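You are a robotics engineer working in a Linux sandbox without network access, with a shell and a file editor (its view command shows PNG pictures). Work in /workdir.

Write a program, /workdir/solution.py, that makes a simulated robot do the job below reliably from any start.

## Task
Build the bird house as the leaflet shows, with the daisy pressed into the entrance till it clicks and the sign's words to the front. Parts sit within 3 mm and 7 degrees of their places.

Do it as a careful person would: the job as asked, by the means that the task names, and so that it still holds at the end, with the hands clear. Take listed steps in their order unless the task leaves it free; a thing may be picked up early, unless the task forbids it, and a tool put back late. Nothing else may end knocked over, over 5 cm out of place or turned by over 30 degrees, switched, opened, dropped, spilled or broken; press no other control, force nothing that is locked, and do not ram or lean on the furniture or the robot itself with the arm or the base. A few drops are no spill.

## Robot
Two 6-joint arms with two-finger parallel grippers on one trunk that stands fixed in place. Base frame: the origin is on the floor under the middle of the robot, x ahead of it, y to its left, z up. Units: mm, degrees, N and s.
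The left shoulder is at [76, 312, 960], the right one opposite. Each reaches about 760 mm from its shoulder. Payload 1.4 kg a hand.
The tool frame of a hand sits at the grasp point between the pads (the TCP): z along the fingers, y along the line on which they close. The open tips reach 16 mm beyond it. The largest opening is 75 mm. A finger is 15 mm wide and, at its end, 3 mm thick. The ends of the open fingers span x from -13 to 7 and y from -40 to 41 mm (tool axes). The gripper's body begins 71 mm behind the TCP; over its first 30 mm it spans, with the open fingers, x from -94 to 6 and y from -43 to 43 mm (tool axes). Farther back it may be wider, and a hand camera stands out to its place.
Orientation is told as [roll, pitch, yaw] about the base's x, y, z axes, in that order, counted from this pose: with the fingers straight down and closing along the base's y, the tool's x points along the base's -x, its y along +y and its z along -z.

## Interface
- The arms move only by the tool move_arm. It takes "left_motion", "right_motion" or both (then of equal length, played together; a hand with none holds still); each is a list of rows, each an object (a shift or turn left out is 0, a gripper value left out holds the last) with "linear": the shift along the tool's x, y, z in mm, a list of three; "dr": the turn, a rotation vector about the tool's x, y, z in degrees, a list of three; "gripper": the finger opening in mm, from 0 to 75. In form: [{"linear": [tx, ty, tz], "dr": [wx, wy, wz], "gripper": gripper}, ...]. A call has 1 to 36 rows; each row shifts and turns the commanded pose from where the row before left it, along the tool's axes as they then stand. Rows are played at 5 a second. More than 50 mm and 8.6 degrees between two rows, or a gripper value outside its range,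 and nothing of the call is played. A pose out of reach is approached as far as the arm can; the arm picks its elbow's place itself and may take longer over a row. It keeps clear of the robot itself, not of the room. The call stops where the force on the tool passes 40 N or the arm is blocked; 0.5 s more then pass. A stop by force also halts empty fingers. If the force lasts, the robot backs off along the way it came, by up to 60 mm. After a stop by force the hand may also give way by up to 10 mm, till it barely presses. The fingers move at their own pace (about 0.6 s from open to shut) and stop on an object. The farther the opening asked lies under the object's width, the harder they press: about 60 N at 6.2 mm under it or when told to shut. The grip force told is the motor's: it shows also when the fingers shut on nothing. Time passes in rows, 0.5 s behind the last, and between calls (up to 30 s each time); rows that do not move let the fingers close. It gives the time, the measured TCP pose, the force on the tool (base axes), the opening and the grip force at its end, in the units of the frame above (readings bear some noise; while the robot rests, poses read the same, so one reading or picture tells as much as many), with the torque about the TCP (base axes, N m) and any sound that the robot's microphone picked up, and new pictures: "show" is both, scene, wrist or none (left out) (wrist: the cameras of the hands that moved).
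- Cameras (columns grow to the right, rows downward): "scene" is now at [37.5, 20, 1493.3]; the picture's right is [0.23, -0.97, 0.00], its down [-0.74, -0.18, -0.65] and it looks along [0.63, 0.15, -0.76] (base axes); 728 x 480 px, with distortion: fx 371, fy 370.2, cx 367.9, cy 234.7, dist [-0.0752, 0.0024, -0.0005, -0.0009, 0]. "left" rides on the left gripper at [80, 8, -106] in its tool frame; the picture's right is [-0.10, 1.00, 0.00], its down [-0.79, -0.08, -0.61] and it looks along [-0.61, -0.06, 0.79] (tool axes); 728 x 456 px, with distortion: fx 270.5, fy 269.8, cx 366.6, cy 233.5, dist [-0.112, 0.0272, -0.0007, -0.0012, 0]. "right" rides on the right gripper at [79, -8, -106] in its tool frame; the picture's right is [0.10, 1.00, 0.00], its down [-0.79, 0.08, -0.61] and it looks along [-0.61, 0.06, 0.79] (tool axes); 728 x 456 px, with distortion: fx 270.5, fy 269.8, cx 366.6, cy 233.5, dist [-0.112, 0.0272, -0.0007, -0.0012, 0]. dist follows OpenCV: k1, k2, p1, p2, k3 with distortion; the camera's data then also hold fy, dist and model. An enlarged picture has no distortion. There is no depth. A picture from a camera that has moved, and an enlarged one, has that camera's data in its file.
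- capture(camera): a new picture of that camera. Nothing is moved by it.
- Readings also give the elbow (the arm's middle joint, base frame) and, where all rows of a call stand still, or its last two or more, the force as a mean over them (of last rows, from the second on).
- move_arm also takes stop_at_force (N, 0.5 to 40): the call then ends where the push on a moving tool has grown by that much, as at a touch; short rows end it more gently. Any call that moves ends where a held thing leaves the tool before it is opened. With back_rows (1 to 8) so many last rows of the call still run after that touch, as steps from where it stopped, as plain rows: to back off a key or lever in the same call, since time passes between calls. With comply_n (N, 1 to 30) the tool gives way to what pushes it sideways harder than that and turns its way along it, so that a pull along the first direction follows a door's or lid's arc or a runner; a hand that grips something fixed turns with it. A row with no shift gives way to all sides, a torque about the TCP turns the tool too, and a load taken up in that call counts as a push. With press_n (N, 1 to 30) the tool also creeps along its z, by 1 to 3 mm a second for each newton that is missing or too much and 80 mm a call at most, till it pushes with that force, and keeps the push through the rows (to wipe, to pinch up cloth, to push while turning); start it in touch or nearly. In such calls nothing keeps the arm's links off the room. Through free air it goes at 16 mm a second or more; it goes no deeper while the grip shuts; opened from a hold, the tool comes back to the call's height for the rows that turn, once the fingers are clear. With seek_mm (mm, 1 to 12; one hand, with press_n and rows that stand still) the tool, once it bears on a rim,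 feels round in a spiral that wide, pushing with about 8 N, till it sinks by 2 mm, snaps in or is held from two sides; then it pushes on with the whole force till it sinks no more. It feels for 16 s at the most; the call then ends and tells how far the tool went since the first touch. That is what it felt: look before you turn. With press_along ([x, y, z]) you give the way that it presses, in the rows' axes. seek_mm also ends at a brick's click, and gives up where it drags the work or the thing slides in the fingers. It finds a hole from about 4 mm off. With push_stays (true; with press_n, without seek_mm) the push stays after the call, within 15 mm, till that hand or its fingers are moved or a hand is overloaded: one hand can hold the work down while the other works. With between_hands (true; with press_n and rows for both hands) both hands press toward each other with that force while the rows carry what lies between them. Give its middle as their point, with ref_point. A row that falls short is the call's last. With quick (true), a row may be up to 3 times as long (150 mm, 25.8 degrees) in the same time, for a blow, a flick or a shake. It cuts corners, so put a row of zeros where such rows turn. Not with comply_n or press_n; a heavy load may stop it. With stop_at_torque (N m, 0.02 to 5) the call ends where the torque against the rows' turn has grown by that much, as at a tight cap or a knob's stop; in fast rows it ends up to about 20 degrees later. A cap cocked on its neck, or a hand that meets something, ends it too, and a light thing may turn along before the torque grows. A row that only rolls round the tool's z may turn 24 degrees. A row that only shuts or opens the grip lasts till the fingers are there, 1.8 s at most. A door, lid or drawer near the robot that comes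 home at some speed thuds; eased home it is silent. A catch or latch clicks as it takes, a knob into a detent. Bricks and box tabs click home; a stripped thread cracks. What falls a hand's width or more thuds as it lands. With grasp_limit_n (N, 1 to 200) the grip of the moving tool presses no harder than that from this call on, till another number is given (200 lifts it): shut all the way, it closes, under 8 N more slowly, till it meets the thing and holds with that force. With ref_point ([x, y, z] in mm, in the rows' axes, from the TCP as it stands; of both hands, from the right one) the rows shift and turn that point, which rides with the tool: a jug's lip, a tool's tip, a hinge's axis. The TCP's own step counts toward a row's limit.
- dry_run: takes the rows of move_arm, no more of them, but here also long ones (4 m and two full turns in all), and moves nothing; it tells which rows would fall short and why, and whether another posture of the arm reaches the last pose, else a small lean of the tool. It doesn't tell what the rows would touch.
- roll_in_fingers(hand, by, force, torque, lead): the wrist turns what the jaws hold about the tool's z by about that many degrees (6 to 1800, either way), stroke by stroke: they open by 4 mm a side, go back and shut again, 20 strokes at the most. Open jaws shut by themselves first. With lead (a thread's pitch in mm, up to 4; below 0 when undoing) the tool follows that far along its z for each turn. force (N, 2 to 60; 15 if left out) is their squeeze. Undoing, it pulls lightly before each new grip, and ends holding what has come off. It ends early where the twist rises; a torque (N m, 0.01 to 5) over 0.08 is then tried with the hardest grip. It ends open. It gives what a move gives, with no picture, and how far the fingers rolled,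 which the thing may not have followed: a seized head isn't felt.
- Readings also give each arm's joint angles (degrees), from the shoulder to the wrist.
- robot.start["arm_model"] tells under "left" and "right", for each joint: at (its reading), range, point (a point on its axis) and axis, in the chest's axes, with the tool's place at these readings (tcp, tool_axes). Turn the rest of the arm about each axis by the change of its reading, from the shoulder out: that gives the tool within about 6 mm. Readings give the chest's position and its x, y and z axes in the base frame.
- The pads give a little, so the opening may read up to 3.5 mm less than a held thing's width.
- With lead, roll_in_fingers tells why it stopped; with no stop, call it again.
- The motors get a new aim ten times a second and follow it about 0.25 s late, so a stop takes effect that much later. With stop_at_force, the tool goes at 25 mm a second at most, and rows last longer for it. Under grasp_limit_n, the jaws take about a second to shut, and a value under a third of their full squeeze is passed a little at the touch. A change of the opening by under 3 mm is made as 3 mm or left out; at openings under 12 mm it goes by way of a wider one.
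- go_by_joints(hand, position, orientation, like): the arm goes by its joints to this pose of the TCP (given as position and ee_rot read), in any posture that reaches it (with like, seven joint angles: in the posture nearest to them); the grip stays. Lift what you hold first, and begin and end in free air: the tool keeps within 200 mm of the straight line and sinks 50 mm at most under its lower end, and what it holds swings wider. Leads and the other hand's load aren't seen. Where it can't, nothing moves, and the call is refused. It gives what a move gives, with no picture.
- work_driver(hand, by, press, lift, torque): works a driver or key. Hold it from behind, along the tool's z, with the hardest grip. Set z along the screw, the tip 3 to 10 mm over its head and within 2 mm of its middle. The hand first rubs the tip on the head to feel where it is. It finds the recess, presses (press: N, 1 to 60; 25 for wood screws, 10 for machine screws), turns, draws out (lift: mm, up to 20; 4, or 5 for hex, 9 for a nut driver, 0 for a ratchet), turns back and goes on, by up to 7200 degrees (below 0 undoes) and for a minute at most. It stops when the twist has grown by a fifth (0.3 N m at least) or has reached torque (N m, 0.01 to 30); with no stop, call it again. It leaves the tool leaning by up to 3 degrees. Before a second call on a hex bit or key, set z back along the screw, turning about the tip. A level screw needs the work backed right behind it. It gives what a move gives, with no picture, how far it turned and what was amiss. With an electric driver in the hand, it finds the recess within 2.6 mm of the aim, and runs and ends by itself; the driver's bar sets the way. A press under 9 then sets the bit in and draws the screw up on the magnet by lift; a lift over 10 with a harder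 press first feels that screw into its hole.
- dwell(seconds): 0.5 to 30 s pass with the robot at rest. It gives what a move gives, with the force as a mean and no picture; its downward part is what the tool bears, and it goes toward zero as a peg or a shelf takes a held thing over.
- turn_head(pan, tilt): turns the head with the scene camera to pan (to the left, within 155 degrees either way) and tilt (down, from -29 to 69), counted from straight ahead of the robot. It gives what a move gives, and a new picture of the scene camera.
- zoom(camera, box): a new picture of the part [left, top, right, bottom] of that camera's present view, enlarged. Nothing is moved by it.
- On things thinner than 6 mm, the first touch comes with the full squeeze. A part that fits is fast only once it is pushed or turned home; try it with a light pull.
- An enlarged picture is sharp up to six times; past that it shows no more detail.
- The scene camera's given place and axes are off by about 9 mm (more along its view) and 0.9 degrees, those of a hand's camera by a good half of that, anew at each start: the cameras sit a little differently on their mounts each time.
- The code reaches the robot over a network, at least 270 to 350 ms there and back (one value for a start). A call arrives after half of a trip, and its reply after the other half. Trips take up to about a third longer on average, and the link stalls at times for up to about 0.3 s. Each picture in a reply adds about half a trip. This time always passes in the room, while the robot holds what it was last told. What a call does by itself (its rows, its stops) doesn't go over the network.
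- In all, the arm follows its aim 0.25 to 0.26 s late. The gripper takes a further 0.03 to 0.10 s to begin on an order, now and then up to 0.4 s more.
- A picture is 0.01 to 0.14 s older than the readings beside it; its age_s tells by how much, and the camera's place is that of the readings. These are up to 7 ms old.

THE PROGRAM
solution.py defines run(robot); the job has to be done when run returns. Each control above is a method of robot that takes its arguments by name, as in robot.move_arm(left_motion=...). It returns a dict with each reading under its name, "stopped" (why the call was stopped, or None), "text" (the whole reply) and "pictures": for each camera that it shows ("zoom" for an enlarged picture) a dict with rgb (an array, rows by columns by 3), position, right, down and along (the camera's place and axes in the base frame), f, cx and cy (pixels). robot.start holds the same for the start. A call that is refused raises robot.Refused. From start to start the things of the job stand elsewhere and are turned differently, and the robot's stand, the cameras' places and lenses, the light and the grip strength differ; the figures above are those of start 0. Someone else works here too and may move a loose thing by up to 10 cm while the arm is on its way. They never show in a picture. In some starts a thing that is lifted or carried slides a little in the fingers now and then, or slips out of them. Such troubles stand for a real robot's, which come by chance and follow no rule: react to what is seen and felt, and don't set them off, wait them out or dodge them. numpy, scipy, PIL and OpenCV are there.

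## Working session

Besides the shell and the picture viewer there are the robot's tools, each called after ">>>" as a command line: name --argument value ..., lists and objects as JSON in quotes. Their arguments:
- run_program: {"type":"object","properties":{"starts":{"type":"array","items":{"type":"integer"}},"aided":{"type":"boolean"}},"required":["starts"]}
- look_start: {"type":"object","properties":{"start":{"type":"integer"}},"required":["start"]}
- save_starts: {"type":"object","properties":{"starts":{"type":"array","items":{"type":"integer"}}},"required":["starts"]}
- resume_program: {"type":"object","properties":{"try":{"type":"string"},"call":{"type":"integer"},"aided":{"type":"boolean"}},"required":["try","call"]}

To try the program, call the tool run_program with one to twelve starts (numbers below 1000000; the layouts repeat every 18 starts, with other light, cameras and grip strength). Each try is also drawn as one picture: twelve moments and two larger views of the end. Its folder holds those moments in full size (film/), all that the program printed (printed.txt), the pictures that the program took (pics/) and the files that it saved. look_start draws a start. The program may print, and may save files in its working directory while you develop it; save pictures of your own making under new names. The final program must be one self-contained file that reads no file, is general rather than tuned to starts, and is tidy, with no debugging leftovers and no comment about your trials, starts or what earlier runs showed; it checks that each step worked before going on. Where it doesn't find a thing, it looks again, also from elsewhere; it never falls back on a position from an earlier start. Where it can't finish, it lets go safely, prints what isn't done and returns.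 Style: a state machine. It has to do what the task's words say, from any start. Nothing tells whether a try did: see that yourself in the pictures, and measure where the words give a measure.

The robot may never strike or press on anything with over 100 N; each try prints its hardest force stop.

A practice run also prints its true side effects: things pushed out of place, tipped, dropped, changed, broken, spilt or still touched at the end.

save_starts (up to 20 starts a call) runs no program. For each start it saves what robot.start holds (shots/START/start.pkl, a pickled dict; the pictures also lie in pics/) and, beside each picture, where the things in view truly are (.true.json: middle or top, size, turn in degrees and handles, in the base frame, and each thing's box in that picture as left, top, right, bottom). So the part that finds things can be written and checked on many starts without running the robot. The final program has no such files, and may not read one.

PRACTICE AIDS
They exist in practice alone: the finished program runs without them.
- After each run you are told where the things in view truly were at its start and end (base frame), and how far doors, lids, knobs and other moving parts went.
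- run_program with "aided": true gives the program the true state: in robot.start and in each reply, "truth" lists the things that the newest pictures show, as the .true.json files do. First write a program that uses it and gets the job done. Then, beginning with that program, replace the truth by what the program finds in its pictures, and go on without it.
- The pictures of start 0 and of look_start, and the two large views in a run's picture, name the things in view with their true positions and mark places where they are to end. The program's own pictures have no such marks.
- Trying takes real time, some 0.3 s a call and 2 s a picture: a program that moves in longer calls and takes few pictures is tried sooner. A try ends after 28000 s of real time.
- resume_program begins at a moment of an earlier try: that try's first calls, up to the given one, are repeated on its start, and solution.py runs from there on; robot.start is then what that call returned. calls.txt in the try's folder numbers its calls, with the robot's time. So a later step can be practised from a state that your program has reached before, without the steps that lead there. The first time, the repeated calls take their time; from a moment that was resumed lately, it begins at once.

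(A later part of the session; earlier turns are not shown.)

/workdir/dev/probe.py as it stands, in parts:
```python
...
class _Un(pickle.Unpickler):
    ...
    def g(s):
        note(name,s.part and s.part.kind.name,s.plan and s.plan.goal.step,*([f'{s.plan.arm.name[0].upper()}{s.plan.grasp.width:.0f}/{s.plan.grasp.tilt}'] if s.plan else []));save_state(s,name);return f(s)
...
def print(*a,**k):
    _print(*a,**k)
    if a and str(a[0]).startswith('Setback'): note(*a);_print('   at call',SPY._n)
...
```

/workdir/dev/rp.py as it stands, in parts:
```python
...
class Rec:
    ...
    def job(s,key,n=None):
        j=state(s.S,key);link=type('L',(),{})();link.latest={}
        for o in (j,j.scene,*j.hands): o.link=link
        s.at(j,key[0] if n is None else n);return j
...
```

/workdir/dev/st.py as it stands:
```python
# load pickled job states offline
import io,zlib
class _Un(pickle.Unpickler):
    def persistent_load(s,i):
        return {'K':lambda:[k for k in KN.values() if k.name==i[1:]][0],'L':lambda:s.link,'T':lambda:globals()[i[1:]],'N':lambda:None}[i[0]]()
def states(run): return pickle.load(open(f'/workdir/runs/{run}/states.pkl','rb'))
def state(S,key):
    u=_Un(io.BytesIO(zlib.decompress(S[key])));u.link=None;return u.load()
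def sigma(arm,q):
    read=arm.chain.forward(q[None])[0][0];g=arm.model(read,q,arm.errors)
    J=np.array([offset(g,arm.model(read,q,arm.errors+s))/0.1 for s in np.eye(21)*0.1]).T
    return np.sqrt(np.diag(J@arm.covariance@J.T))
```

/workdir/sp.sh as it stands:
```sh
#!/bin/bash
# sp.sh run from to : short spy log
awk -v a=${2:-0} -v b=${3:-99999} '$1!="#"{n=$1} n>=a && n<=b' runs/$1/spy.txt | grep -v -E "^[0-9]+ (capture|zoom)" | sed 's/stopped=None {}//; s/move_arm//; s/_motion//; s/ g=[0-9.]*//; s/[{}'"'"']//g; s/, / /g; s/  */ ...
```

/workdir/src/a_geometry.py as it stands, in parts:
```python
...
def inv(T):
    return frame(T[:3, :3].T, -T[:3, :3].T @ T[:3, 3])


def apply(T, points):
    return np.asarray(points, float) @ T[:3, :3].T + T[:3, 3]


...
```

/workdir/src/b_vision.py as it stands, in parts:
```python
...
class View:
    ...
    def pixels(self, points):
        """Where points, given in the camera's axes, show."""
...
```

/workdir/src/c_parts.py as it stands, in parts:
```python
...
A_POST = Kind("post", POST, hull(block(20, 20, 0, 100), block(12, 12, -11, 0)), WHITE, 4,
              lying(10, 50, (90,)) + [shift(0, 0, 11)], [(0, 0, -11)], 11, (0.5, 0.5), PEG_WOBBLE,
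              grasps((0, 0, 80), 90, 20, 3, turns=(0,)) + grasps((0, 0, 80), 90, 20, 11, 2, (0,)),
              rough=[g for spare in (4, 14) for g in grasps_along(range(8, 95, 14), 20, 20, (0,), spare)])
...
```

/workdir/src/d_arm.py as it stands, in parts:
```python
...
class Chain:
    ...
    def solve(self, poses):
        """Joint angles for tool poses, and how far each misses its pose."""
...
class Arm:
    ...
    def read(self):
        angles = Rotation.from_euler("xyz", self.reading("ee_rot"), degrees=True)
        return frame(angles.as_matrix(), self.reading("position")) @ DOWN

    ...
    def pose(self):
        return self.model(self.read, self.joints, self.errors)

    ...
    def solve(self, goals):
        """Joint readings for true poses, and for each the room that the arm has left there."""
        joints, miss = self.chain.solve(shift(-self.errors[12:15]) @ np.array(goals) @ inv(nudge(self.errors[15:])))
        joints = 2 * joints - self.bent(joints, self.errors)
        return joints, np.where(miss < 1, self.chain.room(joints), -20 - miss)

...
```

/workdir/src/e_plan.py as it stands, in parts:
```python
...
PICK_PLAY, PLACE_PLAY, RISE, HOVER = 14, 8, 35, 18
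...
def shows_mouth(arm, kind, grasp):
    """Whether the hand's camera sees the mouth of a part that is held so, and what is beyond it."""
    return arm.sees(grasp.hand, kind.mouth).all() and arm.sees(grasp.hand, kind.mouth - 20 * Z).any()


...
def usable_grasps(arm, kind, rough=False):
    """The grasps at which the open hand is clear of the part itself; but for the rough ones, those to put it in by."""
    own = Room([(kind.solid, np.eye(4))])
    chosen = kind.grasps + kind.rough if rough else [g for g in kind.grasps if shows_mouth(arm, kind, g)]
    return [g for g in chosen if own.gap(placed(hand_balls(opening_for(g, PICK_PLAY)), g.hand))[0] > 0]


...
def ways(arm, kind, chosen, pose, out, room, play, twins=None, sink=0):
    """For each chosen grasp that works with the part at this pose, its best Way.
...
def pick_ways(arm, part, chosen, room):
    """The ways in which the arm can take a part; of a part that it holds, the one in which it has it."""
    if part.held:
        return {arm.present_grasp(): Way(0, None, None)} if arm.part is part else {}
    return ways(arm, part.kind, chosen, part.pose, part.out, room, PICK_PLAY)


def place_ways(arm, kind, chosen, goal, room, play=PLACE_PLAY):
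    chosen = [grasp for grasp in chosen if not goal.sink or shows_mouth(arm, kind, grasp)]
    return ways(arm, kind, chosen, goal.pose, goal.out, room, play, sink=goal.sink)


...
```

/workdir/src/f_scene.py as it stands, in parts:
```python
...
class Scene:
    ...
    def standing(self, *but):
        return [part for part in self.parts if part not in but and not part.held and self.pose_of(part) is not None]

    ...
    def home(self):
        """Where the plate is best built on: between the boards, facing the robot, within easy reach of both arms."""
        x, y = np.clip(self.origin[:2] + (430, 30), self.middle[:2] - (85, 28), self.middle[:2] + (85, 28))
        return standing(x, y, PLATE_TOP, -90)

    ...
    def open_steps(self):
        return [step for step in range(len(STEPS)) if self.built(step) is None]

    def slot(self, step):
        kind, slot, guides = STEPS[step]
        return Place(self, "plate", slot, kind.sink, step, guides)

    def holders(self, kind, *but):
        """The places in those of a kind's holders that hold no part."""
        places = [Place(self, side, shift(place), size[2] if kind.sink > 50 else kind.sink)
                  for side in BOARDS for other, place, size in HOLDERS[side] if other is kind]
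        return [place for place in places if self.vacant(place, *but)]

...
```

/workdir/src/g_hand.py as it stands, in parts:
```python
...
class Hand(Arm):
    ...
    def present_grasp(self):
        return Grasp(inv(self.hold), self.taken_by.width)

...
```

```bash
cd /workdir && cat > dev/t87.py <<'E'
exec(open('/workdir/dev/rp.py').read())
def key(R,name,lo): return [k for k in R.keys if k[1]==name and k[0]>=lo][0]
for run,n in (('044_start241',388),('044_start245',1021)):
    R=Rec(run);j=R.job(key(R,'choose',n));h=j.holder;k=h.part.kind;g=h.present_grasp()
    print(run,k.name,h.lens.pixels(apply(inv(g.hand@h.mount),np.r_[k.mouth,k.mouth-20*Z])).round(),shows_mouth(h,k,g))
    for pl in [j.scene.slot(j.scene.open_steps()[0])]+j.scene.holders(k):
        print('   ',pl.base,[round(w.cost,1) for w in ways(h,k,[g],pl.pose,pl.out,h.room(),PLACE_PLAY,sink=pl.sink).values()])
R=Rec('044_start245');j=R.job(key(R,'choose',160));h=j.hands[0];goal=j.scene.slot(0);print(j.scene.bases['plate'][:3,3],j.scene.home()[:3,3],j.scene.middle)
for part in j.scene.standing():
    if part.kind is A_POST and part.step is None:
        room=h.room(part);pk=pick_ways(h,part,usable_grasps(h,A_POST),room);pw=place_ways(h,A_POST,usable_grasps(h,A_POST),goal,room)
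        print(part.pose[:3,3],'picks',sorted(g.tilt for g in pk),'places',[(g.tilt,round(w.cost,1),round(h.solve([w.part@g.hand])[0][0,2])) for g,w in pw.items()])
E
python dev/t87.py; ./sp.sh 044_start238 672 730 150 | grep -v -E "^[0-9]+ right: [24] "
```

```text
044_start241 plain gable [[287.  21.]
 [402.   8.]
 [287.  -6.]
 [398. -18.]] False
    plate [np.float64(0.9)]
    left [np.float64(0.3)]
044_start245 side wall [[342.  65.]
 [356. 154.]
 [343.  50.]
 [356. 137.]] True
    plate []
    left []
    left []
[444.6    4.67 766.  ] [447.04   7.86 766.  ] [532.04 -20.14 756.  ]
[428.94 214.34 767.8 ] picks [-30, -30, -20, -20, -10, -10, 0, 0, 10, 10, 20, 20, 30, 30, 40, 40, 50, 50] places [(30, np.float64(4.0), 42), (40, np.float64(1.1), 40), (50, np.float64(0.9), 57), (30, np.float64(3.9), 43), (40, np.float64(1.1), 41), (50, np.float64(1.0), 57)]
[421.46 283.75 767.75] picks [-40, -30, -30, -20, -20, -10, -10, 0, 0, 10, 10, 20, 20, 30, 30, 40, 40, 50, 50] places [(30, np.float64(4.0), 42), (40, np.float64(1.1), 40), (50, np.float64(0.9), 57), (30, np.float64(3.9), 43), (40, np.float64(1.1), 41), (50, np.float64(1.0), 57)]
[413.63 353.29 767.81] picks [-30, -30, -20, -20, -10, -10, 0, 0, 10, 10, 20, 20, 30, 30, 40, 40, 50, 50] places [(30, np.float64(4.0), 42), (40, np.float64(1.1), 40), (50, np.float64(0.9), 57), (30, np.float64(3.9), 43), (40, np.float64(1.1), 41), (50, np.float64(1.0), 57)]
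672 right: 20 t=1341.9 p=[363.0 -43.9 817.8] r=[-3.9 -33.9 91.0] f=[-1.7 -1.4 5.7] gap=4.1 
# rub -5.5 -> [-1.7 -0. 1. 0.4 0.7 -0.2]
# felt [0.0,0.0,1.2]
673 right: 5 t=1343.8 p=[360.9 -46.1 827.6] r=[-2.8 -33.3 90.4] f=[-2.7 -1.0 -0.4] gap=4.1 
# holderr [-0.4 0.1 -0.2 -0.2 -0. -0.1]
# mouth [[-0.2 -1.0 4.0] [-0.2 -1.0 3.9]] rot [-0.1 0.2 -0.1] lag [1.8 0.9 1.8]
# felt [0.0,0.0,0.7]
# lead -2.6 -> [ 0. -0.4 0.2 0. -0.1 -0.2]
679 right: 20 t=1355.4 p=[363.3 -43.7 817.9] r=[-3.8 -33.5 91.0] f=[-3.0 -1.8 5.0] gap=4.1 
# rub -5.5 -> [-1.1 0.2 -0.2 0.3 0.2 -0.2]
# felt [1.3,0.1,0.9]
680 right: 5 t=1357.2 p=[360.9 -45.6 827.0] r=[-3.0 -33.0 90.7] f=[-1.3 -1.2 0.0] gap=4.1 
# holderr [ 0.2 0.2 0.2 -0.2 -0.1 0.2]
# mouth [[0.6 -1.0 5.0] [0.6 -0.6 5.2]] rot [ 0.1 -0.3 0.6] lag [2.1 0.2 1.8]
# felt [2.1,0.1,1.5]
# lead -2.6 -> [-1. 0.4 0.1 0.3 0.2 0. ]
686 right: 20 t=1368.8 p=[363.4 -45.1 818.1] r=[-3.4 -33.8 90.6] f=[0.8 0.0 3.1] gap=4.1 
# rub -5.5 -> [-2.5 -0. -0.1 0.1 0.4 0. ]
# felt [0.0,0.0,1.5]
687 right: 5 t=1370.7 p=[362.4 -46.2 827.6] r=[-2.7 -33.3 90.3] f=[-1.9 -1.1 0.0] gap=4.1 
# holderr [ 1.3 0.2 -0.2 0.2 -10.6 0.2]
# Setback: the fence has slid in the fingers.
# recover fence None R5/30
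693 right: 5 t=1378.7 p=[361.3 -46.7 834.5] r=[-2.5 -33.2 90.2] f=[-2.9 -1.4 -1.4] gap=4.1 
# survey fence None R5/30
694 right: 36 t=1387.5 p=[276.2 -474.3 1001.0] r=[3.4 -10.0 -26.8] f=[1.5 -1.0 -0.7] gap=4.1 
695 right: 10 t=1390.4 p=[194.2 -523.7 1019.6] r=[0.3 -5.1 -54.9] f=[1.1 -2.7 1.2] gap=4.1 
696 turn_head pan: 0 tilt: 52 t=1391.8 p=[194.3 -523.5 1019.5] r=[0.3 -5.0 -54.9] f=[-0.2 0.5 0.0] gap=4.1 
# choose fence None
# steady fence None R5/0.0
# carry fence None R5/0.0
703 right: 36 t=1417.6 p=[392.0 -129.0 896.7] r=[0.7 -38.7 70.2] f=[-4.0 -1.5 -0.3] gap=4.1 
704 right: 7 t=1419.9 p=[360.7 -48.6 862.5] r=[-4.2 -43.1 91.2] f=[-0.4 -0.3 0.0] gap=4.1 
# holderr [ 0.9 0.3 -0.4 -0.2 -10.9 0.3]
# mouth [[2.3 -1.7 43.3] [2.3 -2.0 43.8]] rot [-0. -0.8 -0.5] lag [-1.3 -2.2 0.1]
# insert fence None R5/0.0
708 right: 5 t=1425.1 p=[364.2 -45.8 842.2] r=[-5.5 -43.9 93.0] f=[-0.2 -0.3 0.6] gap=4.1 
# holderr [ 0.9 0.3 -0.4 -0. -10.7 0.4]
# mouth [[-2.4 0.9 9.3] [-2.4 1.4 9.2]] rot [0.6 0.1 0.7] lag [ 1.2 -0.7 1.3]
# holderr [ 0.9 0.4 -0.5 0.2 -10.7 0.2]
# mouth [[-0.3 0.8 3.9] [-0.3 0.9 3.7]] rot [-0.1 0.3 0.1] lag [1. 0.4 1.3]
# lead -2.6 -> [-0.9 -0.6 0.1 -0. 0.4 0.1]
720 right: 20 t=1444.3 p=[362.6 -46.5 818.1] r=[-4.6 -44.6 91.9] f=[-1.7 -1.1 3.8] gap=4.1 
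# rub -5.5 -> [-2.4 -0.8 -0.2 -0.1 0.9 0.2]
# felt [0.0,0.0,0.1]
721 right: 5 t=1446.2 p=[359.3 -49.6 827.9] r=[-3.6 -43.7 90.7] f=[-1.3 -0.1 -2.0] gap=4.1 
# holderr [ 1. 0.4 -0.4 0.1 -10.6 0.3]
# mouth [[0.7 -0.1 3.7] [0.7 -0.3 3.5]] rot [-0.2 0.3 -0.3] lag [ 1.3 -1. 1.1]
# felt [-0.0,0.0,0.1]
# lead -2.6 -> [-0.1 0.2 0.3 -0. 0.1 0.2]
727 right: 20 t=1457.6 p=[363.3 -45.4 818.3] r=[-5.1 -44.3 92.5] f=[-2.7 -2.5 3.6] gap=4.1 
# rub -5.5 -> [-2.1 1.1 -0.2 0.4 0.7 0.4]
# felt [0.6,0.0,0.3]
728 right: 5 t=1459.5 p=[360.9 -48.2 829.9] r=[-3.8 -43.3 91.6] f=[-2.0 -2.0 -1.0] gap=4.1 
```

```bash
cd /workdir && wc -l src/*.py && ls dev | head -150 && ls bak && cat mk.sh
```

```text
   244 src/a_geometry.py
   225 src/b_vision.py
   230 src/c_parts.py
   312 src/d_arm.py
   223 src/e_plan.py
   459 src/f_scene.py
   531 src/g_hand.py
   251 src/h_job.py
  2475 total
base.py
cal.py
cal2.py
cal3.py
dry.py
dry2.py
dry3.py
dry4.py
drylib.py
dv.py
e1.py
ed.py
errors.npy
ex.py
ex10.py
ex2.py
ex3.py
ex30.py
ex31.py
ex4.py
ex40.py
ex41.py
ex5.py
ex6.py
ex7.py
ex8.py
ex9.py
ex_bird.py
ex_drop.py
ex_slide.py
fake.py
fing.py
fing2.py
gam.py
ins.py
kin.py
meas.py
mkerr.py
off.py
pl.py
probe.py
rp.py
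show.py
spy.py
st.py
starts0.png
starts1.png
starts2.png
t1.py
t10.py
t11.py
t12.py
t13.py
t14.py
t15.py
t16.py
t17.py
t18.py
t19.py
t2.py
t20.py
t21.py
t22.py
t23.py
t24.py
t25.py
t26.py
t27.py
t28.py
t29.py
t3.py
t30.py
t31.py
t32.py
t33.py
t34.py
t35.py
t4.py
t40.py
t41.py
t42.py
t43.py
t44.py
t45.py
t46.py
t47.py
t5.py
t50.py
t51.py
t52.py
t53.py
t54.py
t55.py
t56.py
t57.py
t58.py
t59.py
t6.py
t60.py
t61.py
t62.py
t63.py
t64.py
t65.py
t66.py
t67.py
t68.py
t69.py
t7.py
t70.py
t71.py
t72.py
t73.py
t74.py
t75.py
t76.py
t77.py
t8.py
t80.py
t81.py
t82.py
t83.py
t84.py
t85.py
t86.py
t87.py
t9.py
v.png
v2.png
v3.png
v4.png
src_028
src_029
src_030
src_032
src_034
src_036
src_038
src_039
src_041
src_043
#!/bin/bash
# dev build: [-r run call] [experiment files]   (-r embeds the job's state at that call, for resume_program)
cd /workdir; : > /tmp/resume.py
if [ "$1" = -r ]; then python - $2 $3 > /tmp/resume.py <<'P'
import sys,pickle,base64
S=pickle.load(open(f'runs/{sys.argv[1]}/states.pkl','rb'))[0];k=[k for k in S if k[0]==int(sys.argv[2])][0]
print(f'CALL0={k[0]}\nRESUME=({k[1]!r},{base64.b64encode(S[k])!r})');print(k,file=sys.stderr)
P
shift 3; fi
cat src/*.py dev/probe.py /tmp/resume.py "$@" dev/spy.py > solution.py; python -m py_compile solution.py
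```

```bash
cd /workdir && cat src/g_hand.py
```

```text
# ---------------------------------------------------------------- what a hand can do

# Where the attempts to enter a place aim, in shares of the slack.
ASIDES = np.array([(0, 0)] * 6 + [(0, 1), (0, -1), (1, 0), (-1, 0), (0, 0)] * 3)
# The ways of the aim onto a rim, round on it and into the place.
TOUCHING, SINKING = np.outer((1.5, 0.2, -1.2, -2.6), Z), np.outer((-4, -5.5), Z)
RUBBING = np.array([apply(turn(Z * 45 * k), (r, 0, -2.8)) for k, r in enumerate([*np.linspace(1.5, 3.5, 16), 2, 0])])
LONGEST_LEAD = 108  # of the aim over the hand; with more the arm counts as blocked
# Where a hand takes its bearings from: its swing, tilt and height.
PLATE_LOOKS = [(0, 12, 185), (-35, 8, 160), (35, 18, 150), (0, 35, 170), (-15, 15, 200), (20, 25, 190)]
BOARD_LOOKS = [(-70, 10, 190), (70, 10, 190), (-45, 15, 200), (45, 15, 200)]


class Hand(Arm):
    """An arm at work.

    While it holds a part, hold is that part's pose in the tool's frame. While it works close to things, refuge is a
    pose in free air that it can go straight back to, and idle is the lag that it has when it touches nothing.
    """

    def __init__(self, link, name, scene):
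        super().__init__(link, name)
        self.scene, self.other = scene, None
        self.part = self.hold = self.first_hold = self.taken_by = self.held_gap = self.refuge = None
        self.idle, self.setbacks = np.eye(4), 0
        self.parking = self.chain.solve(tool_pose((195, 525 * self.side, 1020), 55 * self.side, 5))[0]

    @property
    def parked(self):
        return self.forward(self.parking)[0][0]

    def present_grasp(self):
        return Grasp(inv(self.hold), self.taken_by.width)

    def balls(self, opening=None):
        balls = hand_balls(max(self.gap, opening or 0))
        return np.concatenate([balls, placed(self.part.kind.balls, self.hold)[0]]) if self.part else balls

    def room(self, *but):
        other = self.other
        near = norm(other.pose[:3, 3] - other.parked[:3, 3]) > 60
        return Room(self.scene.obstacles(*but), arm_balls(other, other.joints, other.balls())[0] if near else None)

    def way_to(self, *goals, opening=None, margin=14.0):
        """Poses through free air to the first of the goals that the hand can reach; or None."""
        room, balls = self.room(), self.balls(opening)
        return next(filter(None, (route(self, goal, room, balls, margin) for goal in goals)), None)

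    def travel(self, *goals, opening=None):
        poses = self.way_to(*goals, opening=opening) or self.way_to(*goals, opening=opening, margin=7.0)
        if poses is None:
            raise Trouble(f"the {self.name} arm finds no clear way")
        self.fly(*poses, opening=opening)

    def fly(self, *poses, **options):
        self.refuge = None
        done = self.go(*poses, **options)
        if norm(self.lag[:3, 3]) > 7 or norm(rotvec(self.lag)) > 2:
            self.aim = self.read
        self.idle = self.lag
        self.check_grip()
        if not done:
            raise Trouble(f"the {self.name} arm was stopped on its way")

    def park(self):
        if norm(self.pose[:3, 3] - self.parked[:3, 3]) > 40:
            if self.scene.bases:
                self.travel(self.parked)
            else:
                self.fly(self.parked)

    def ease(self):
        """Takes all push off the hand."""
        self.play([between(self.aim, self.read @ self.idle, share) for share in (0.25, 0.5, 0.75, 1)])

    def back_off(self):
        """Gets out into free air, with the part that the hand still holds."""
        if self.refuge is not None:
            self.ease()
            if not self.part and self.held_gap and self.gap < self.held_gap + 3:
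                self.grip(min(75, self.gap + 10))
            self.fly(self.refuge, speed=8, lag=self.idle)
        if self.scene.bases and self.way_to(self.parked, margin=7.0) is None:
            self.fly(*self.forward(self.chain.raised(self.joints, 6, 2)[None])[0], speed=10, stop_at_force=15)

    def view(self, points=None, margin=12):
        """A picture of the hand's camera, placed in the base frame and enlarged to hold the points."""
        pose = self.pose
        view = self.picture(None if points is None else apply(inv(pose), points), margin)
        view.pose = pose @ self.mount
        return view

    def views(self, points):
        """A whole and an enlarged picture; they are taken anew while the arm has not come to rest."""
        for _ in range(4):
            views = [self.view(), self.view(points)]
            if norm(views[0].told - views[1].told) < 0.45:
                break
            self.link.call("dwell", seconds=1)
        return views

    def in_view(self, *but, plate=None):
        """What may hide things from the hand's camera."""
        held = [(hand.part.kind.shape, hand.pose @ hand.hold) for hand in (self, self.other)
                if hand.part and hand.part not in but]
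        return self.cover(self.pose) + self.other.cover(self.other.pose) + held + self.scene.cover(*but, plate=plate)

    def take_bearings(self):
        """Learns the arm's errors from looks at the plate and at the board on its side."""
        good = 0
        for name, looks, enough in (("plate", PLATE_LOOKS, 3), (self.name, BOARD_LOOKS, 5)):
            for look in looks:
                if good < enough:
                    good += self.take_bearing(name, *look, not good)
            if not good:
                raise Trouble(f"the {self.name} hand's camera does not find the plate")

    def take_bearing(self, name, swing, tilt, height, first):
        base = self.scene.bases[name]
        away = base[:3, 3] - self.shoulder
        yaw = np.degrees(np.arctan2(away[1], away[0])) + swing * self.side
        reach = apply(standing(*away, yaw), (-60 - 2 * tilt, 0, 0)) * (1, 1, 0)
        place = self.shoulder * (1, 1, 0) + unit(reach) * min(norm(reach), 420 + 2 * tilt)
        poses = self.way_to(*[tool_pose(place + Z * (PLATE_TOP + height + up), yaw, tilt) for up in (0, 40, -20)],
                            margin=35 if first else 22)
        if poses is None:
            return False
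        self.fly(*poses)
        if first and not self.calibrate():
            return False
        doubt = 1.0 if first else 0.5
        view = self.view(apply(base, BASES[name].points), 45 * doubt)
        seen = locate_widely(view, BASES[name], base, doubt, self.in_view(name))
        if seen.support > 0.6:
            self.learn(base @ inv(seen.pose) @ self.pose, 1 if name == "plate" else 2)
        return seen.support > 0.6

    # ------------------------------------------------------------ seeing things from close by

    def sight_base(self, views, name, pose, cover=()):
        """The pose of a board or the plate, from its own edges or else from what is built on it.

        Gives the supposed pose if next to nothing of it is in view, and None if the views tell against it.
        """
        def fit(shape, *own):
            hiding = [*cover, *self.in_view(*own, plate=pose if name == "plate" else None)]
            near = better(*[locate(views, shape, pose, spread, search, hiding) for search in (short, span)], 0.03)
            if near.support > 0.65 or near.shown < 12:
                return near
            guesses = [shift(-2 * Z) @ pose, shift(2 * Z) @ pose, locate_widely(views[0], shape, pose, 0.7, hiding)[0]]
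            return better(near, locate(views, shape, guesses, spread, span, hiding), 0.06)

        spread = (5, 5, 3, 0.7, 0.7, 2)
        short, span = across(views[0], pose, 3, 0.5, 1, 0.5), across(views[0], pose, 12, 1, 4, 1)
        seen = fit(BASES[name], name)
        built = [part for part in self.scene.standing() if part.step is not None]
        if name == "plate" and built and (seen.support < 0.7 or seen.shown < 25):
            house = fit(self.scene.house(), *built)
            seen = house if house.shown > 12 and (house.support > 0.5 or seen.shown < 12) else seen
        return pose if seen.shown < 12 else seen.pose if seen.support > 0.5 else None

    def take_note(self, name, base):
        """Learns from a base that has been sighted about where it is known to be. Gives its pose thereafter."""
        known, before = self.scene.bases[name], self.pose
        miss = np.abs(offset(known, base)) / ((10, 10, 10, 3, 3, 3) if name == "plate" else (30, 30, 15, 3, 3, 3))
        if base is not known and miss.max() < 1:
            self.learn(known @ inv(base) @ before, 1.5 if name == "plate" else 3)
            base = self.pose @ inv(before) @ base
        return base

    def find(self, part, pose):
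        """The pose of a standing or lying part, or None; what it rests on or beside helps to tell its height."""
        shape, scene = part.kind.shape, self.scene
        name = scene.nearest_base(apply(pose, shape.middle))
        base = self.sight_base([self.view()], name, scene.bases[name])
        anchored = base is not None and base is not scene.bases[name]
        if anchored:
            base = self.take_note(name, base)
            pose = base @ inv(scene.bases[name]) @ pose
        view = self.view(apply(pose, shape.points), 30)
        cover = self.in_view(part, plate=base if name == "plate" else None)
        seen = better(*[locate([view], shape, pose, (reach / 3, reach / 3, 1.2 if anchored else 3, 1, 1, 3),
                               across(view, pose, reach, 0.7, 6, 2), cover)
                        for reach in ((2, 12) if anchored else (10, 20))])
        if seen.support < 0.65:
            guesses = [shift(0, 0, side * (BOARD_TOP - TABLE_TOP)) @ pose for side in (-1, 1)]
            seen = better(seen, locate([view], shape, guesses, (4, 4, 3, 2, 2, 3), across(view, pose, 16, 0.7, 6, 2),
                                       cover))
        return seen.pose if seen.support > SURE else None

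    def sight_held(self, views):
        """Finds where the part sits in the fingers: near where it was taken, unless it has clearly slid down."""
        kind, hand, cover = self.part.kind, self.pose, self.in_view(self.part)
        before, lean, depth = self.first_hold, 4 if kind.rolls else 0.8, 0.7 if self.taken_by.width < 8 else 2.5
        sight = apply(before, kind.mouth).mean(0) - self.mount[:3, 3]
        axes = hand @ turn(Y * np.degrees(np.arctan2(sight[0], sight[2])))
        seen = better(*[locate(order, kind.shape, hand @ before, (1 + reach / 3, 0.7, depth, lean, lean, lean),
                               ((reach, 0.3), (1, 0.25), None, None, None, None), cover, axes)
                        for order, reach in ((views, 1.5), (views[::-1], 6))], 0.04)
        if seen.support < 0.75:
            down = -unit(hand[2, :3] * (1, 0, 1))
            guesses = [hand @ shift(0, 0, 8) @ turn(Y * tilt) @ shift(down * slide - 8 * Z) @ before @ turn(Z * roll)
                       for slide in range(0, 36, 7) for tilt in (-24, -12, 0, 12, 24)
                       for roll in ((-16, -8, 0, 8, 16) if kind is A_DAISY else (0,))]
            slid = locate(views, kind.shape, guesses, (4, 0.7, 2 * depth, lean, 4, lean),
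                          ((5, 0.5), None, None, None, (6, 1.5), None), cover, axes)
            if better(seen, slid) is slid and slid.support * slid.shown > seen.support * seen.shown:
                seen, self.first_hold = slid, inv(hand) @ slid.pose
        if seen.support < SURE:
            raise Trouble(f"the {kind.name} is not to be seen in the fingers")
        self.hold = inv(hand) @ seen.pose
        change = offset(inv(before), inv(self.first_hold))
        if norm(change[:3]) > 7 or norm(change[3:]) > (18 if kind.rolls else 7):
            raise Trouble(f"the {kind.name} has slid in the fingers")

    def sight_place(self, plan, base):
        """Looks at the held part and at its place. Gives the base's pose and the part's goal, as seen from here."""
        kind, scene, place = self.part.kind, self.scene, plan.goal
        mouths = np.r_[apply(self.pose @ self.hold, kind.mouth),
                       apply(base @ place.slot @ shift(0, 0, place.sink), kind.mouth)]
        views = self.views((mouths[:, None] + 22 * np.r_[np.eye(3), -np.eye(3)]).reshape(-1, 3))
        self.sight_held(views)
        base = self.sight_base(views, place.base, base)
        if base is None:
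            raise Trouble("the plate or board is not where it was")
        strays = []
        for guide in map(scene.built, place.guides):
            pose = base @ guide.seat
            seen = locate(views, guide.kind.shape, pose, guide.kind.wobble, None, self.in_view(guide, plate=base), pose)
            if seen.support > 0.5:
                guide.seat = inv(base) @ seen.pose
            slot = STEPS[guide.step].slot
            strays.append(nearest_twin(guide.kind, guide.seat, slot) @ inv(slot))
        goal = place.slot
        if len(strays) == 1:
            goal = strays[0] @ goal
        elif strays:
            ends = apply(goal @ shift(0, 0, place.sink), kind.mouth)
            a, b = (apply(stray, end) for stray, end in zip(strays, ends))
            swing = np.degrees(np.cross(unit(ends[1] - ends[0]), unit(b - a))[2])
            goal = shift((a + b) / 2 - ends.mean(0)) @ about(ends.mean(0), turn(Z * swing)) @ goal
        return base, nearest_twin(kind, base @ goal, plan.place.part)

    def sight_seat(self, part, plan):
        """Looks how a part that has been let go sits. Gives its pose on its base; or None."""
        place, kind = plan.goal, part.kind
        known = self.scene.bases[place.base]
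        views = self.views(apply(plan.place.part, kind.shape.points))
        base = self.sight_base(views, place.base, known, [(kind.shape, plan.place.part)])
        base = known if base is None else base
        pose = base @ inv(known) @ plan.place.part
        seen = locate(views, kind.shape, pose, np.array(kind.wobble) * 2,
                      ((2, 0.5), (2, 0.5), (12, 1), None, None, (9, 3) if kind.rolls else None),
                      self.in_view(part, plate=base if place.base == "plate" else None), pose)
        return inv(base) @ seen.pose if seen.support > SURE else None

    def step_back(self):
        """Moves, if there is room for it, to where the hand's camera has another view of what is before it."""
        if poses := self.way_to(*[shift(back) @ self.pose for back in backs(self.pose, 35)[::-1]], margin=7.0):
            self.fly(*poses)

    def look_around(self):
        """Looks for the missing parts from above."""
        for reach, heading in ((300, 0), (420, -30), (460, -55), (440, 0)):
            heading *= self.side
            place = apply(standing(*self.shoulder[:2], 0, heading), (reach, 0, 1030))
            if self.scene.missing() and (poses := self.way_to(tool_pose(place, heading, 15))):
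                self.fly(*poses)
                chart = Chart(self.view())
                for part in self.scene.missing():
                    self.scene.hunt(part, chart, None, lambda shape, pose, _: self.view(apply(pose, shape.points), 30))

    # ------------------------------------------------------------ taking and letting go

    def grasp(self, part, grasp, way):
        """Shuts the fingers on a part."""
        self.travel(shift(way.back) @ way.part @ grasp.hand, opening=opening_for(grasp, PICK_PLAY))
        pose = self.find(part, way.part)
        if pose is None:
            self.step_back()
            pose = self.find(part, way.part)
            if pose is None:
                if part.step is None:
                    part.lose(part.pose)
                raise Trouble(f"the {part.kind.name} is not where it was")
            self.travel(shift(way.back) @ pose @ grasp.hand)
        hand = pose @ grasp.hand
        self.refuge = shift(way.back) @ hand
        self.go(*[shift(way.back * share) @ hand for share in (0.8, 0.55)], speed=12)
        tight = self.gap < grasp.width + 9
        if tight:
            self.settle(shift(way.back * 0.55) @ hand, 0.8)
        self.go(shift(way.back * 0.3) @ hand, hand, speed=8, lag=between(np.eye(4), self.lag, 1.0 if tight else 0.7))
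        if self.settle(hand) > 4 and not grasp.low:
            raise Trouble(f"the fingers are stopped short of the {part.kind.name}")
        self.idle = self.lag
        if grasp.low:
            self.go(shift(0, 0, -4) @ hand, speed=3, lag=self.idle)
        self.grip(0)
        self.hold = self.first_hold = nudge(offset(self.pose, hand) * (1, 0, 1, 0, 1, 0)) @ inv(grasp.hand)
        self.taken_by, self.held_gap, self.setbacks = grasp, self.gap, 0
        if abs(self.gap - grasp.width + 1.6) > 3.2 or self.gap < 1.5:
            raise Trouble(f"the fingers missed the {part.kind.name}")

    def take(self, part, plan):
        self.grasp(part, plan.grasp, plan.pick)
        self.part, part.held, hand = part, True, self.pose
        self.fly(shift(part.out / 2) @ hand, shift(part.out) @ hand, speed=9, lag=self.lag)

    def check_grip(self):
        if self.part and self.gap < max(1.0, self.held_gap - 8):
            part, self.part = self.part, None
            part.lose(self.pose)
            raise Trouble(f"the {part.kind.name} has slipped from the fingers")

    def put_down(self):
        """Lowers the held part onto a bare spot on or between the boards and lets it go there."""
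        scene, hand, room = self.scene, self.pose, self.room()
        points = apply(hand @ self.hold, self.part.kind.solid.points)
        foot = np.r_[points[:, :2].mean(0), points[:, 2].min()]
        spots = sorted(scene.middle + grid((90, 15), (390, 15), None),
                       key=lambda spot: norm(spot - scene.bases[self.name][:3, 3]))
        goals = [shift(np.r_[spot[:2], scene.ground(spot) + 9] - foot) @ hand for spot in spots]
        self.travel(*itertools.compress(goals, room.gap(placed(self.balls(75), goals)) > 8))
        self.go(shift(0, 0, -12) @ self.pose, speed=5, lag=self.idle)
        self.let_go(self.present_grasp(), Way(0, self.pose @ self.hold, Z * 60))

    def let_go(self, grasp, way, play=PLACE_PLAY):
        """Opens the fingers and draws them away from the part, as far as the arm reaches."""
        self.grip(opening_for(grasp, play))
        if self.part:
            self.part.lose(way.part)
            self.part = None
        poses = [shift(way.back * share) @ self.pose for share in (0.3, 0.6, 1)]
        self.fly(*poses[:1 + (self.solve(poses[1:])[1] > 0).sum()], speed=10, lag=self.idle)

    def set_right(self, part, grasp, way, motion):
        """Moves a part that is built in by a little."""
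        self.grasp(part, grasp, way)
        goal = shift(Z) @ motion @ self.pose
        self.go(goal, speed=3, lag=self.idle)
        self.settle(goal, 0.6)
        self.idle = self.lag
        self.let_go(grasp, way)
        part.seat = inv(self.scene.bases["plate"]) @ motion @ self.scene.pose_of(part)

    # ------------------------------------------------------------ putting parts in

    def carry(self, plan):
        """Brings the held part before its place. Gives the base's pose as the hand's camera shows it."""
        place, out = plan.goal, plan.goal.out
        rim = apply(plan.place.part @ shift(0, 0, place.sink - 12), self.part.kind.mouth)
        stands = [shift(out + unit(out) * more) @ plan.place.part @ inv(self.hold) for more in (27, 12, 0)]
        easy = itertools.compress(stands[:2], self.solve(stands[:2])[1] > 7)
        self.travel(*[stand for stand in easy if self.sees(stand, rim).any()], stands[2])
        base = self.take_note(place.base, self.sight_place(plan, self.scene.bases[place.base])[0])
        self.refuge = self.pose
        return base

    def height(self, goal):
        """How far the held part is from its goal, along the way in."""
        return (inv(goal) @ self.pose @ self.hold)[2, 3]

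    def lead(self, goal, shifts):
        """Takes the aim, row by row, to where the held part is so shifted from a goal. Gives its height then."""
        self.play([read @ self.idle for read in self.reads_for([goal @ shift(s) @ inv(self.hold) for s in shifts])])
        self.check_grip()
        return self.height(goal)

    def hover(self, goal, height):
        """Brings the held part to a height over its goal, always from above, so that the arm lags alike.

        Tells whether it hangs free there.
        """
        now, hand = self.height(goal), self.pose
        rise = [shift(goal[:3, 2] * (height + 12 - now)) @ hand] if now < height + 8 else []
        self.go(*rise, goal @ shift(0, 0, height + 10) @ inv(self.hold), speed=9, lag=self.idle)
        now = self.lead(goal, np.outer(np.add(height, (6, 3, 1, 0)), Z))
        self.refuge = shift(goal[:3, 2] * 18) @ self.pose
        if now > height + 1.8 and self.lead(goal, np.outer(np.add(height, (-1.7, -3.4)), Z)) > now - 1.0:
            return False
        self.idle = self.lag
        return True

    def felt(self, goal, sink, touches):
        """Moves a goal to the height at which the held part has touched its rim.

        It moves by turns along the way in and along the line of sight, about which a picture tells least.
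        """
        if not touches:
            return goal
        heights = sorted((inv(goal) @ touch @ self.hold)[2, 3] for touch in touches[-3:])
        excess = heights[len(heights) // 2] - sink
        way = axis = goal[:3, 2]
        if len(touches) % 2 == 0 and abs(excess) < 4.5:
            sight = unit(apply(self.pose @ self.hold, self.part.kind.mouth).mean(0) - (self.pose @ self.mount)[:3, 3])
            way = axis + 20 * (sight @ axis) * sight
        return shift(way * excess / (way @ axis)) @ goal

    def enter(self, plan, base):
        """Tries till the held part has entered its place. Gives its goal."""
        kind, sink, touches = self.part.kind, plan.goal.sink, []
        seen = nearest_twin(kind, base @ plan.goal.slot, plan.place.part)
        for attempt, aside in enumerate(ASIDES):
            if not self.hover(self.felt(seen, sink, touches), sink + (10 if attempt == 0 else 3.5)):
                touches.append(self.pose)
                continue
            base, seen = self.sight_place(plan, base)
            goal = self.felt(seen, sink, touches)
            miss = np.abs(apply(inv(goal) @ self.pose @ self.hold, kind.mouth) - kind.mouth)[:, :2]
            if (miss > kind.slack + 1.3).any() or not 0.5 < self.height(goal) - sink < 7:
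                continue
            aim = goal @ shift(*aside * kind.slack, sink)
            if self.lead(aim, TOUCHING) < -0.6 and self.lead(aim, SINKING) < -3.1:
                return goal
            touches.append(self.pose)
            entered = min(-3.1, self.height(aim) - 1.5)
            if kind not in PANELS and self.lead(aim, np.r_[RUBBING, SINKING]) < entered:
                return goal
        raise Trouble(f"the {kind.name} does not go in")

    def push_home(self, goal, sink):
        """Lowers a part that has entered its place, presses it down if it needs that and takes the push off it."""
        kind, short = self.part.kind, self.present_grasp().shortfall(sink)
        goal, axis, entered, force = goal @ shift(0, 0, short), goal[:3, 2], self.pose, 0
        start = self.height(goal)
        while force <= kind.push and (height := self.height(goal)) > (1.5 if short > 3 else -8):
            stride = np.clip(height + (short <= 3), 3, 6 if height > start - 4 else 12)
            self.go(*[shift(axis * (height - start - stride * share)) @ entered for share in (0.5, 1)], speed=6,
                    lag=self.idle @ self.strain(-axis * force))
            self.check_grip()
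            if height - self.height(goal) < min(stride / 2, 2):
                if self.height(goal) < 5 and force >= kind.push - 4:
                    break
                force += 4
        height = self.height(goal)
        self.go(shift(axis * 2) @ self.pose, speed=6, lag=self.idle)
        if height < -7:
            self.hold = self.first_hold = inv(self.taken_by.hand)
            raise Trouble(f"the {kind.name} does not reach down as far as it seemed to")
        if height > 0.45 * sink:
            raise Trouble(f"the {kind.name} sticks on its way in")
        if kind in CROWN:
            self.settle(shift(axis * (height - start + 1)) @ entered)
            self.idle = self.lag

    def press_home(self, goal):
        """Presses the held part till it clicks, while the other hand holds the work down and against the push."""
        axis, helper = goal[:3, 2], self.other
        home, rest = self.reads_for([goal @ shift(0, 0, 1) @ inv(self.hold)])[0] @ self.idle, helper.aim

        def press(force, weight=14):
            lead = helper.strain(axis * 0.7 * force - Z * weight)
            aims = {self: home @ self.strain(-axis * force),
                    helper: between(rest, rest @ lead, min(1, LONGEST_LEAD / norm(lead[:3, 3])))}
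            before = {hand: hand.read for hand in aims}
            reply = self.link.call("move_arm", **{
                f"{hand.name}_motion": hand.motion([between(hand.aim, aim, k / 4) for k in (1, 2, 3, 4, 4, 4)])
                for hand, aim in aims.items()})
            for hand in aims:
                hand.aim = (before if reply["stopped"] else aims)[hand]
            return reply

        clicked = False
        for force in range(0, 37, 3):
            reply = press(force)
            clicked = re.search(r"heard:.*(snap|click)", reply["text"])
            if clicked or reply["stopped"] or self.height(goal) < -12:
                break
        for share in (0.7, 0.35, 0):
            if not reply["stopped"]:
                reply = press(force * share, 14 if share else 8)
        helper.ease()
        if not clicked:
            raise Trouble(f"the {self.part.kind.name} does not click")

    def lay_down(self, plan, base):
        """Lowers the held part onto a flat top."""
        for height in (12, -1.5):
            goal = nearest_twin(self.part.kind, base @ plan.goal.slot, plan.place.part)
            self.go(shift(0, 0, height) @ goal @ inv(self.hold), speed=6, lag=self.idle)
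            if height > 0:
                self.idle = self.lag
                base, _ = self.sight_place(plan, base)
        self.ease()

    # ------------------------------------------------------------ moving the plate

    def stroke(self, handle, path):
        """How the hand gets the plate farthest along a path by a built-in part: cost, grasp, way and plate poses."""
        scene, plate = self.scene, path[0]
        usable, best = usable_grasps(self, handle.kind)[:8], None
        fixed = self.room("plate", *[part for part in scene.parts if part.step is not None])
        for twin in handle.kind.twins:
            found = ways(self, handle.kind, usable, scene.pose_of(handle), Z * 5, self.room(handle), PICK_PLAY, [twin])
            for grasp, way in found.items():
                hands = np.array(path) @ inv(plate) @ way.part @ grasp.hand
                joints, slack = self.solve(np.r_[hands, shift(backs(hands[0])[1]) @ hands])
                fine = (slack > 7) & (fixed.gap(arm_balls(self, joints, hand_balls(40))) > 8)
                length = np.argmin(np.r_[fine.reshape(2, -1).all(0), False])
                cost = grasp.cost + way.cost - length
                if length > 1 and (best is None or cost < best[0]):
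                    best = cost, grasp, way, path[:length]
        return best

    def shove(self, handle, grasp, way, path):
        """Takes the plate along a path by a built-in part."""
        self.grasp(handle, grasp, way)
        grip, self.refuge = inv(path[0]) @ self.pose, None
        self.go(*[shift(0, 0, -2) @ plate @ grip for plate in path[1:]], speed=10, lag=self.idle, stop_at_force=20)
        for last in (False, False, False, True):
            guess = self.pose @ inv(grip)
            view = self.view()
            seen = locate([view], PLATE, guess, (6, 6, 2, 1, 1, 6), across(view, guess, 14, 1, 14, 1.5),
                          self.in_view("plate", plate=guess))
            if seen.support < SURE:
                self.ease()
                break
            plate = self.scene.bases["plate"] = standing(*seen.pose[:2, 3], PLATE_TOP, yaw_of(seen.pose))
            further = path[-1] @ inv(plate) @ self.pose
            there = (np.abs(offset(plate, path[-1])) < (4, 4, 9, 9, 9, 2.5)).all()
            if last or there or self.solve([further])[1][0] < 2:
                upright = seen.pose @ inv(path[0]) @ way.part @ grasp.hand
                self.go(upright, speed=6, lag=self.idle)
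                self.settle(upright, 1.5)
                self.idle = self.lag
                break
            self.go(further, speed=6, lag=self.lag)
        self.let_go(grasp, way._replace(back=backs(self.pose)[1]))
```

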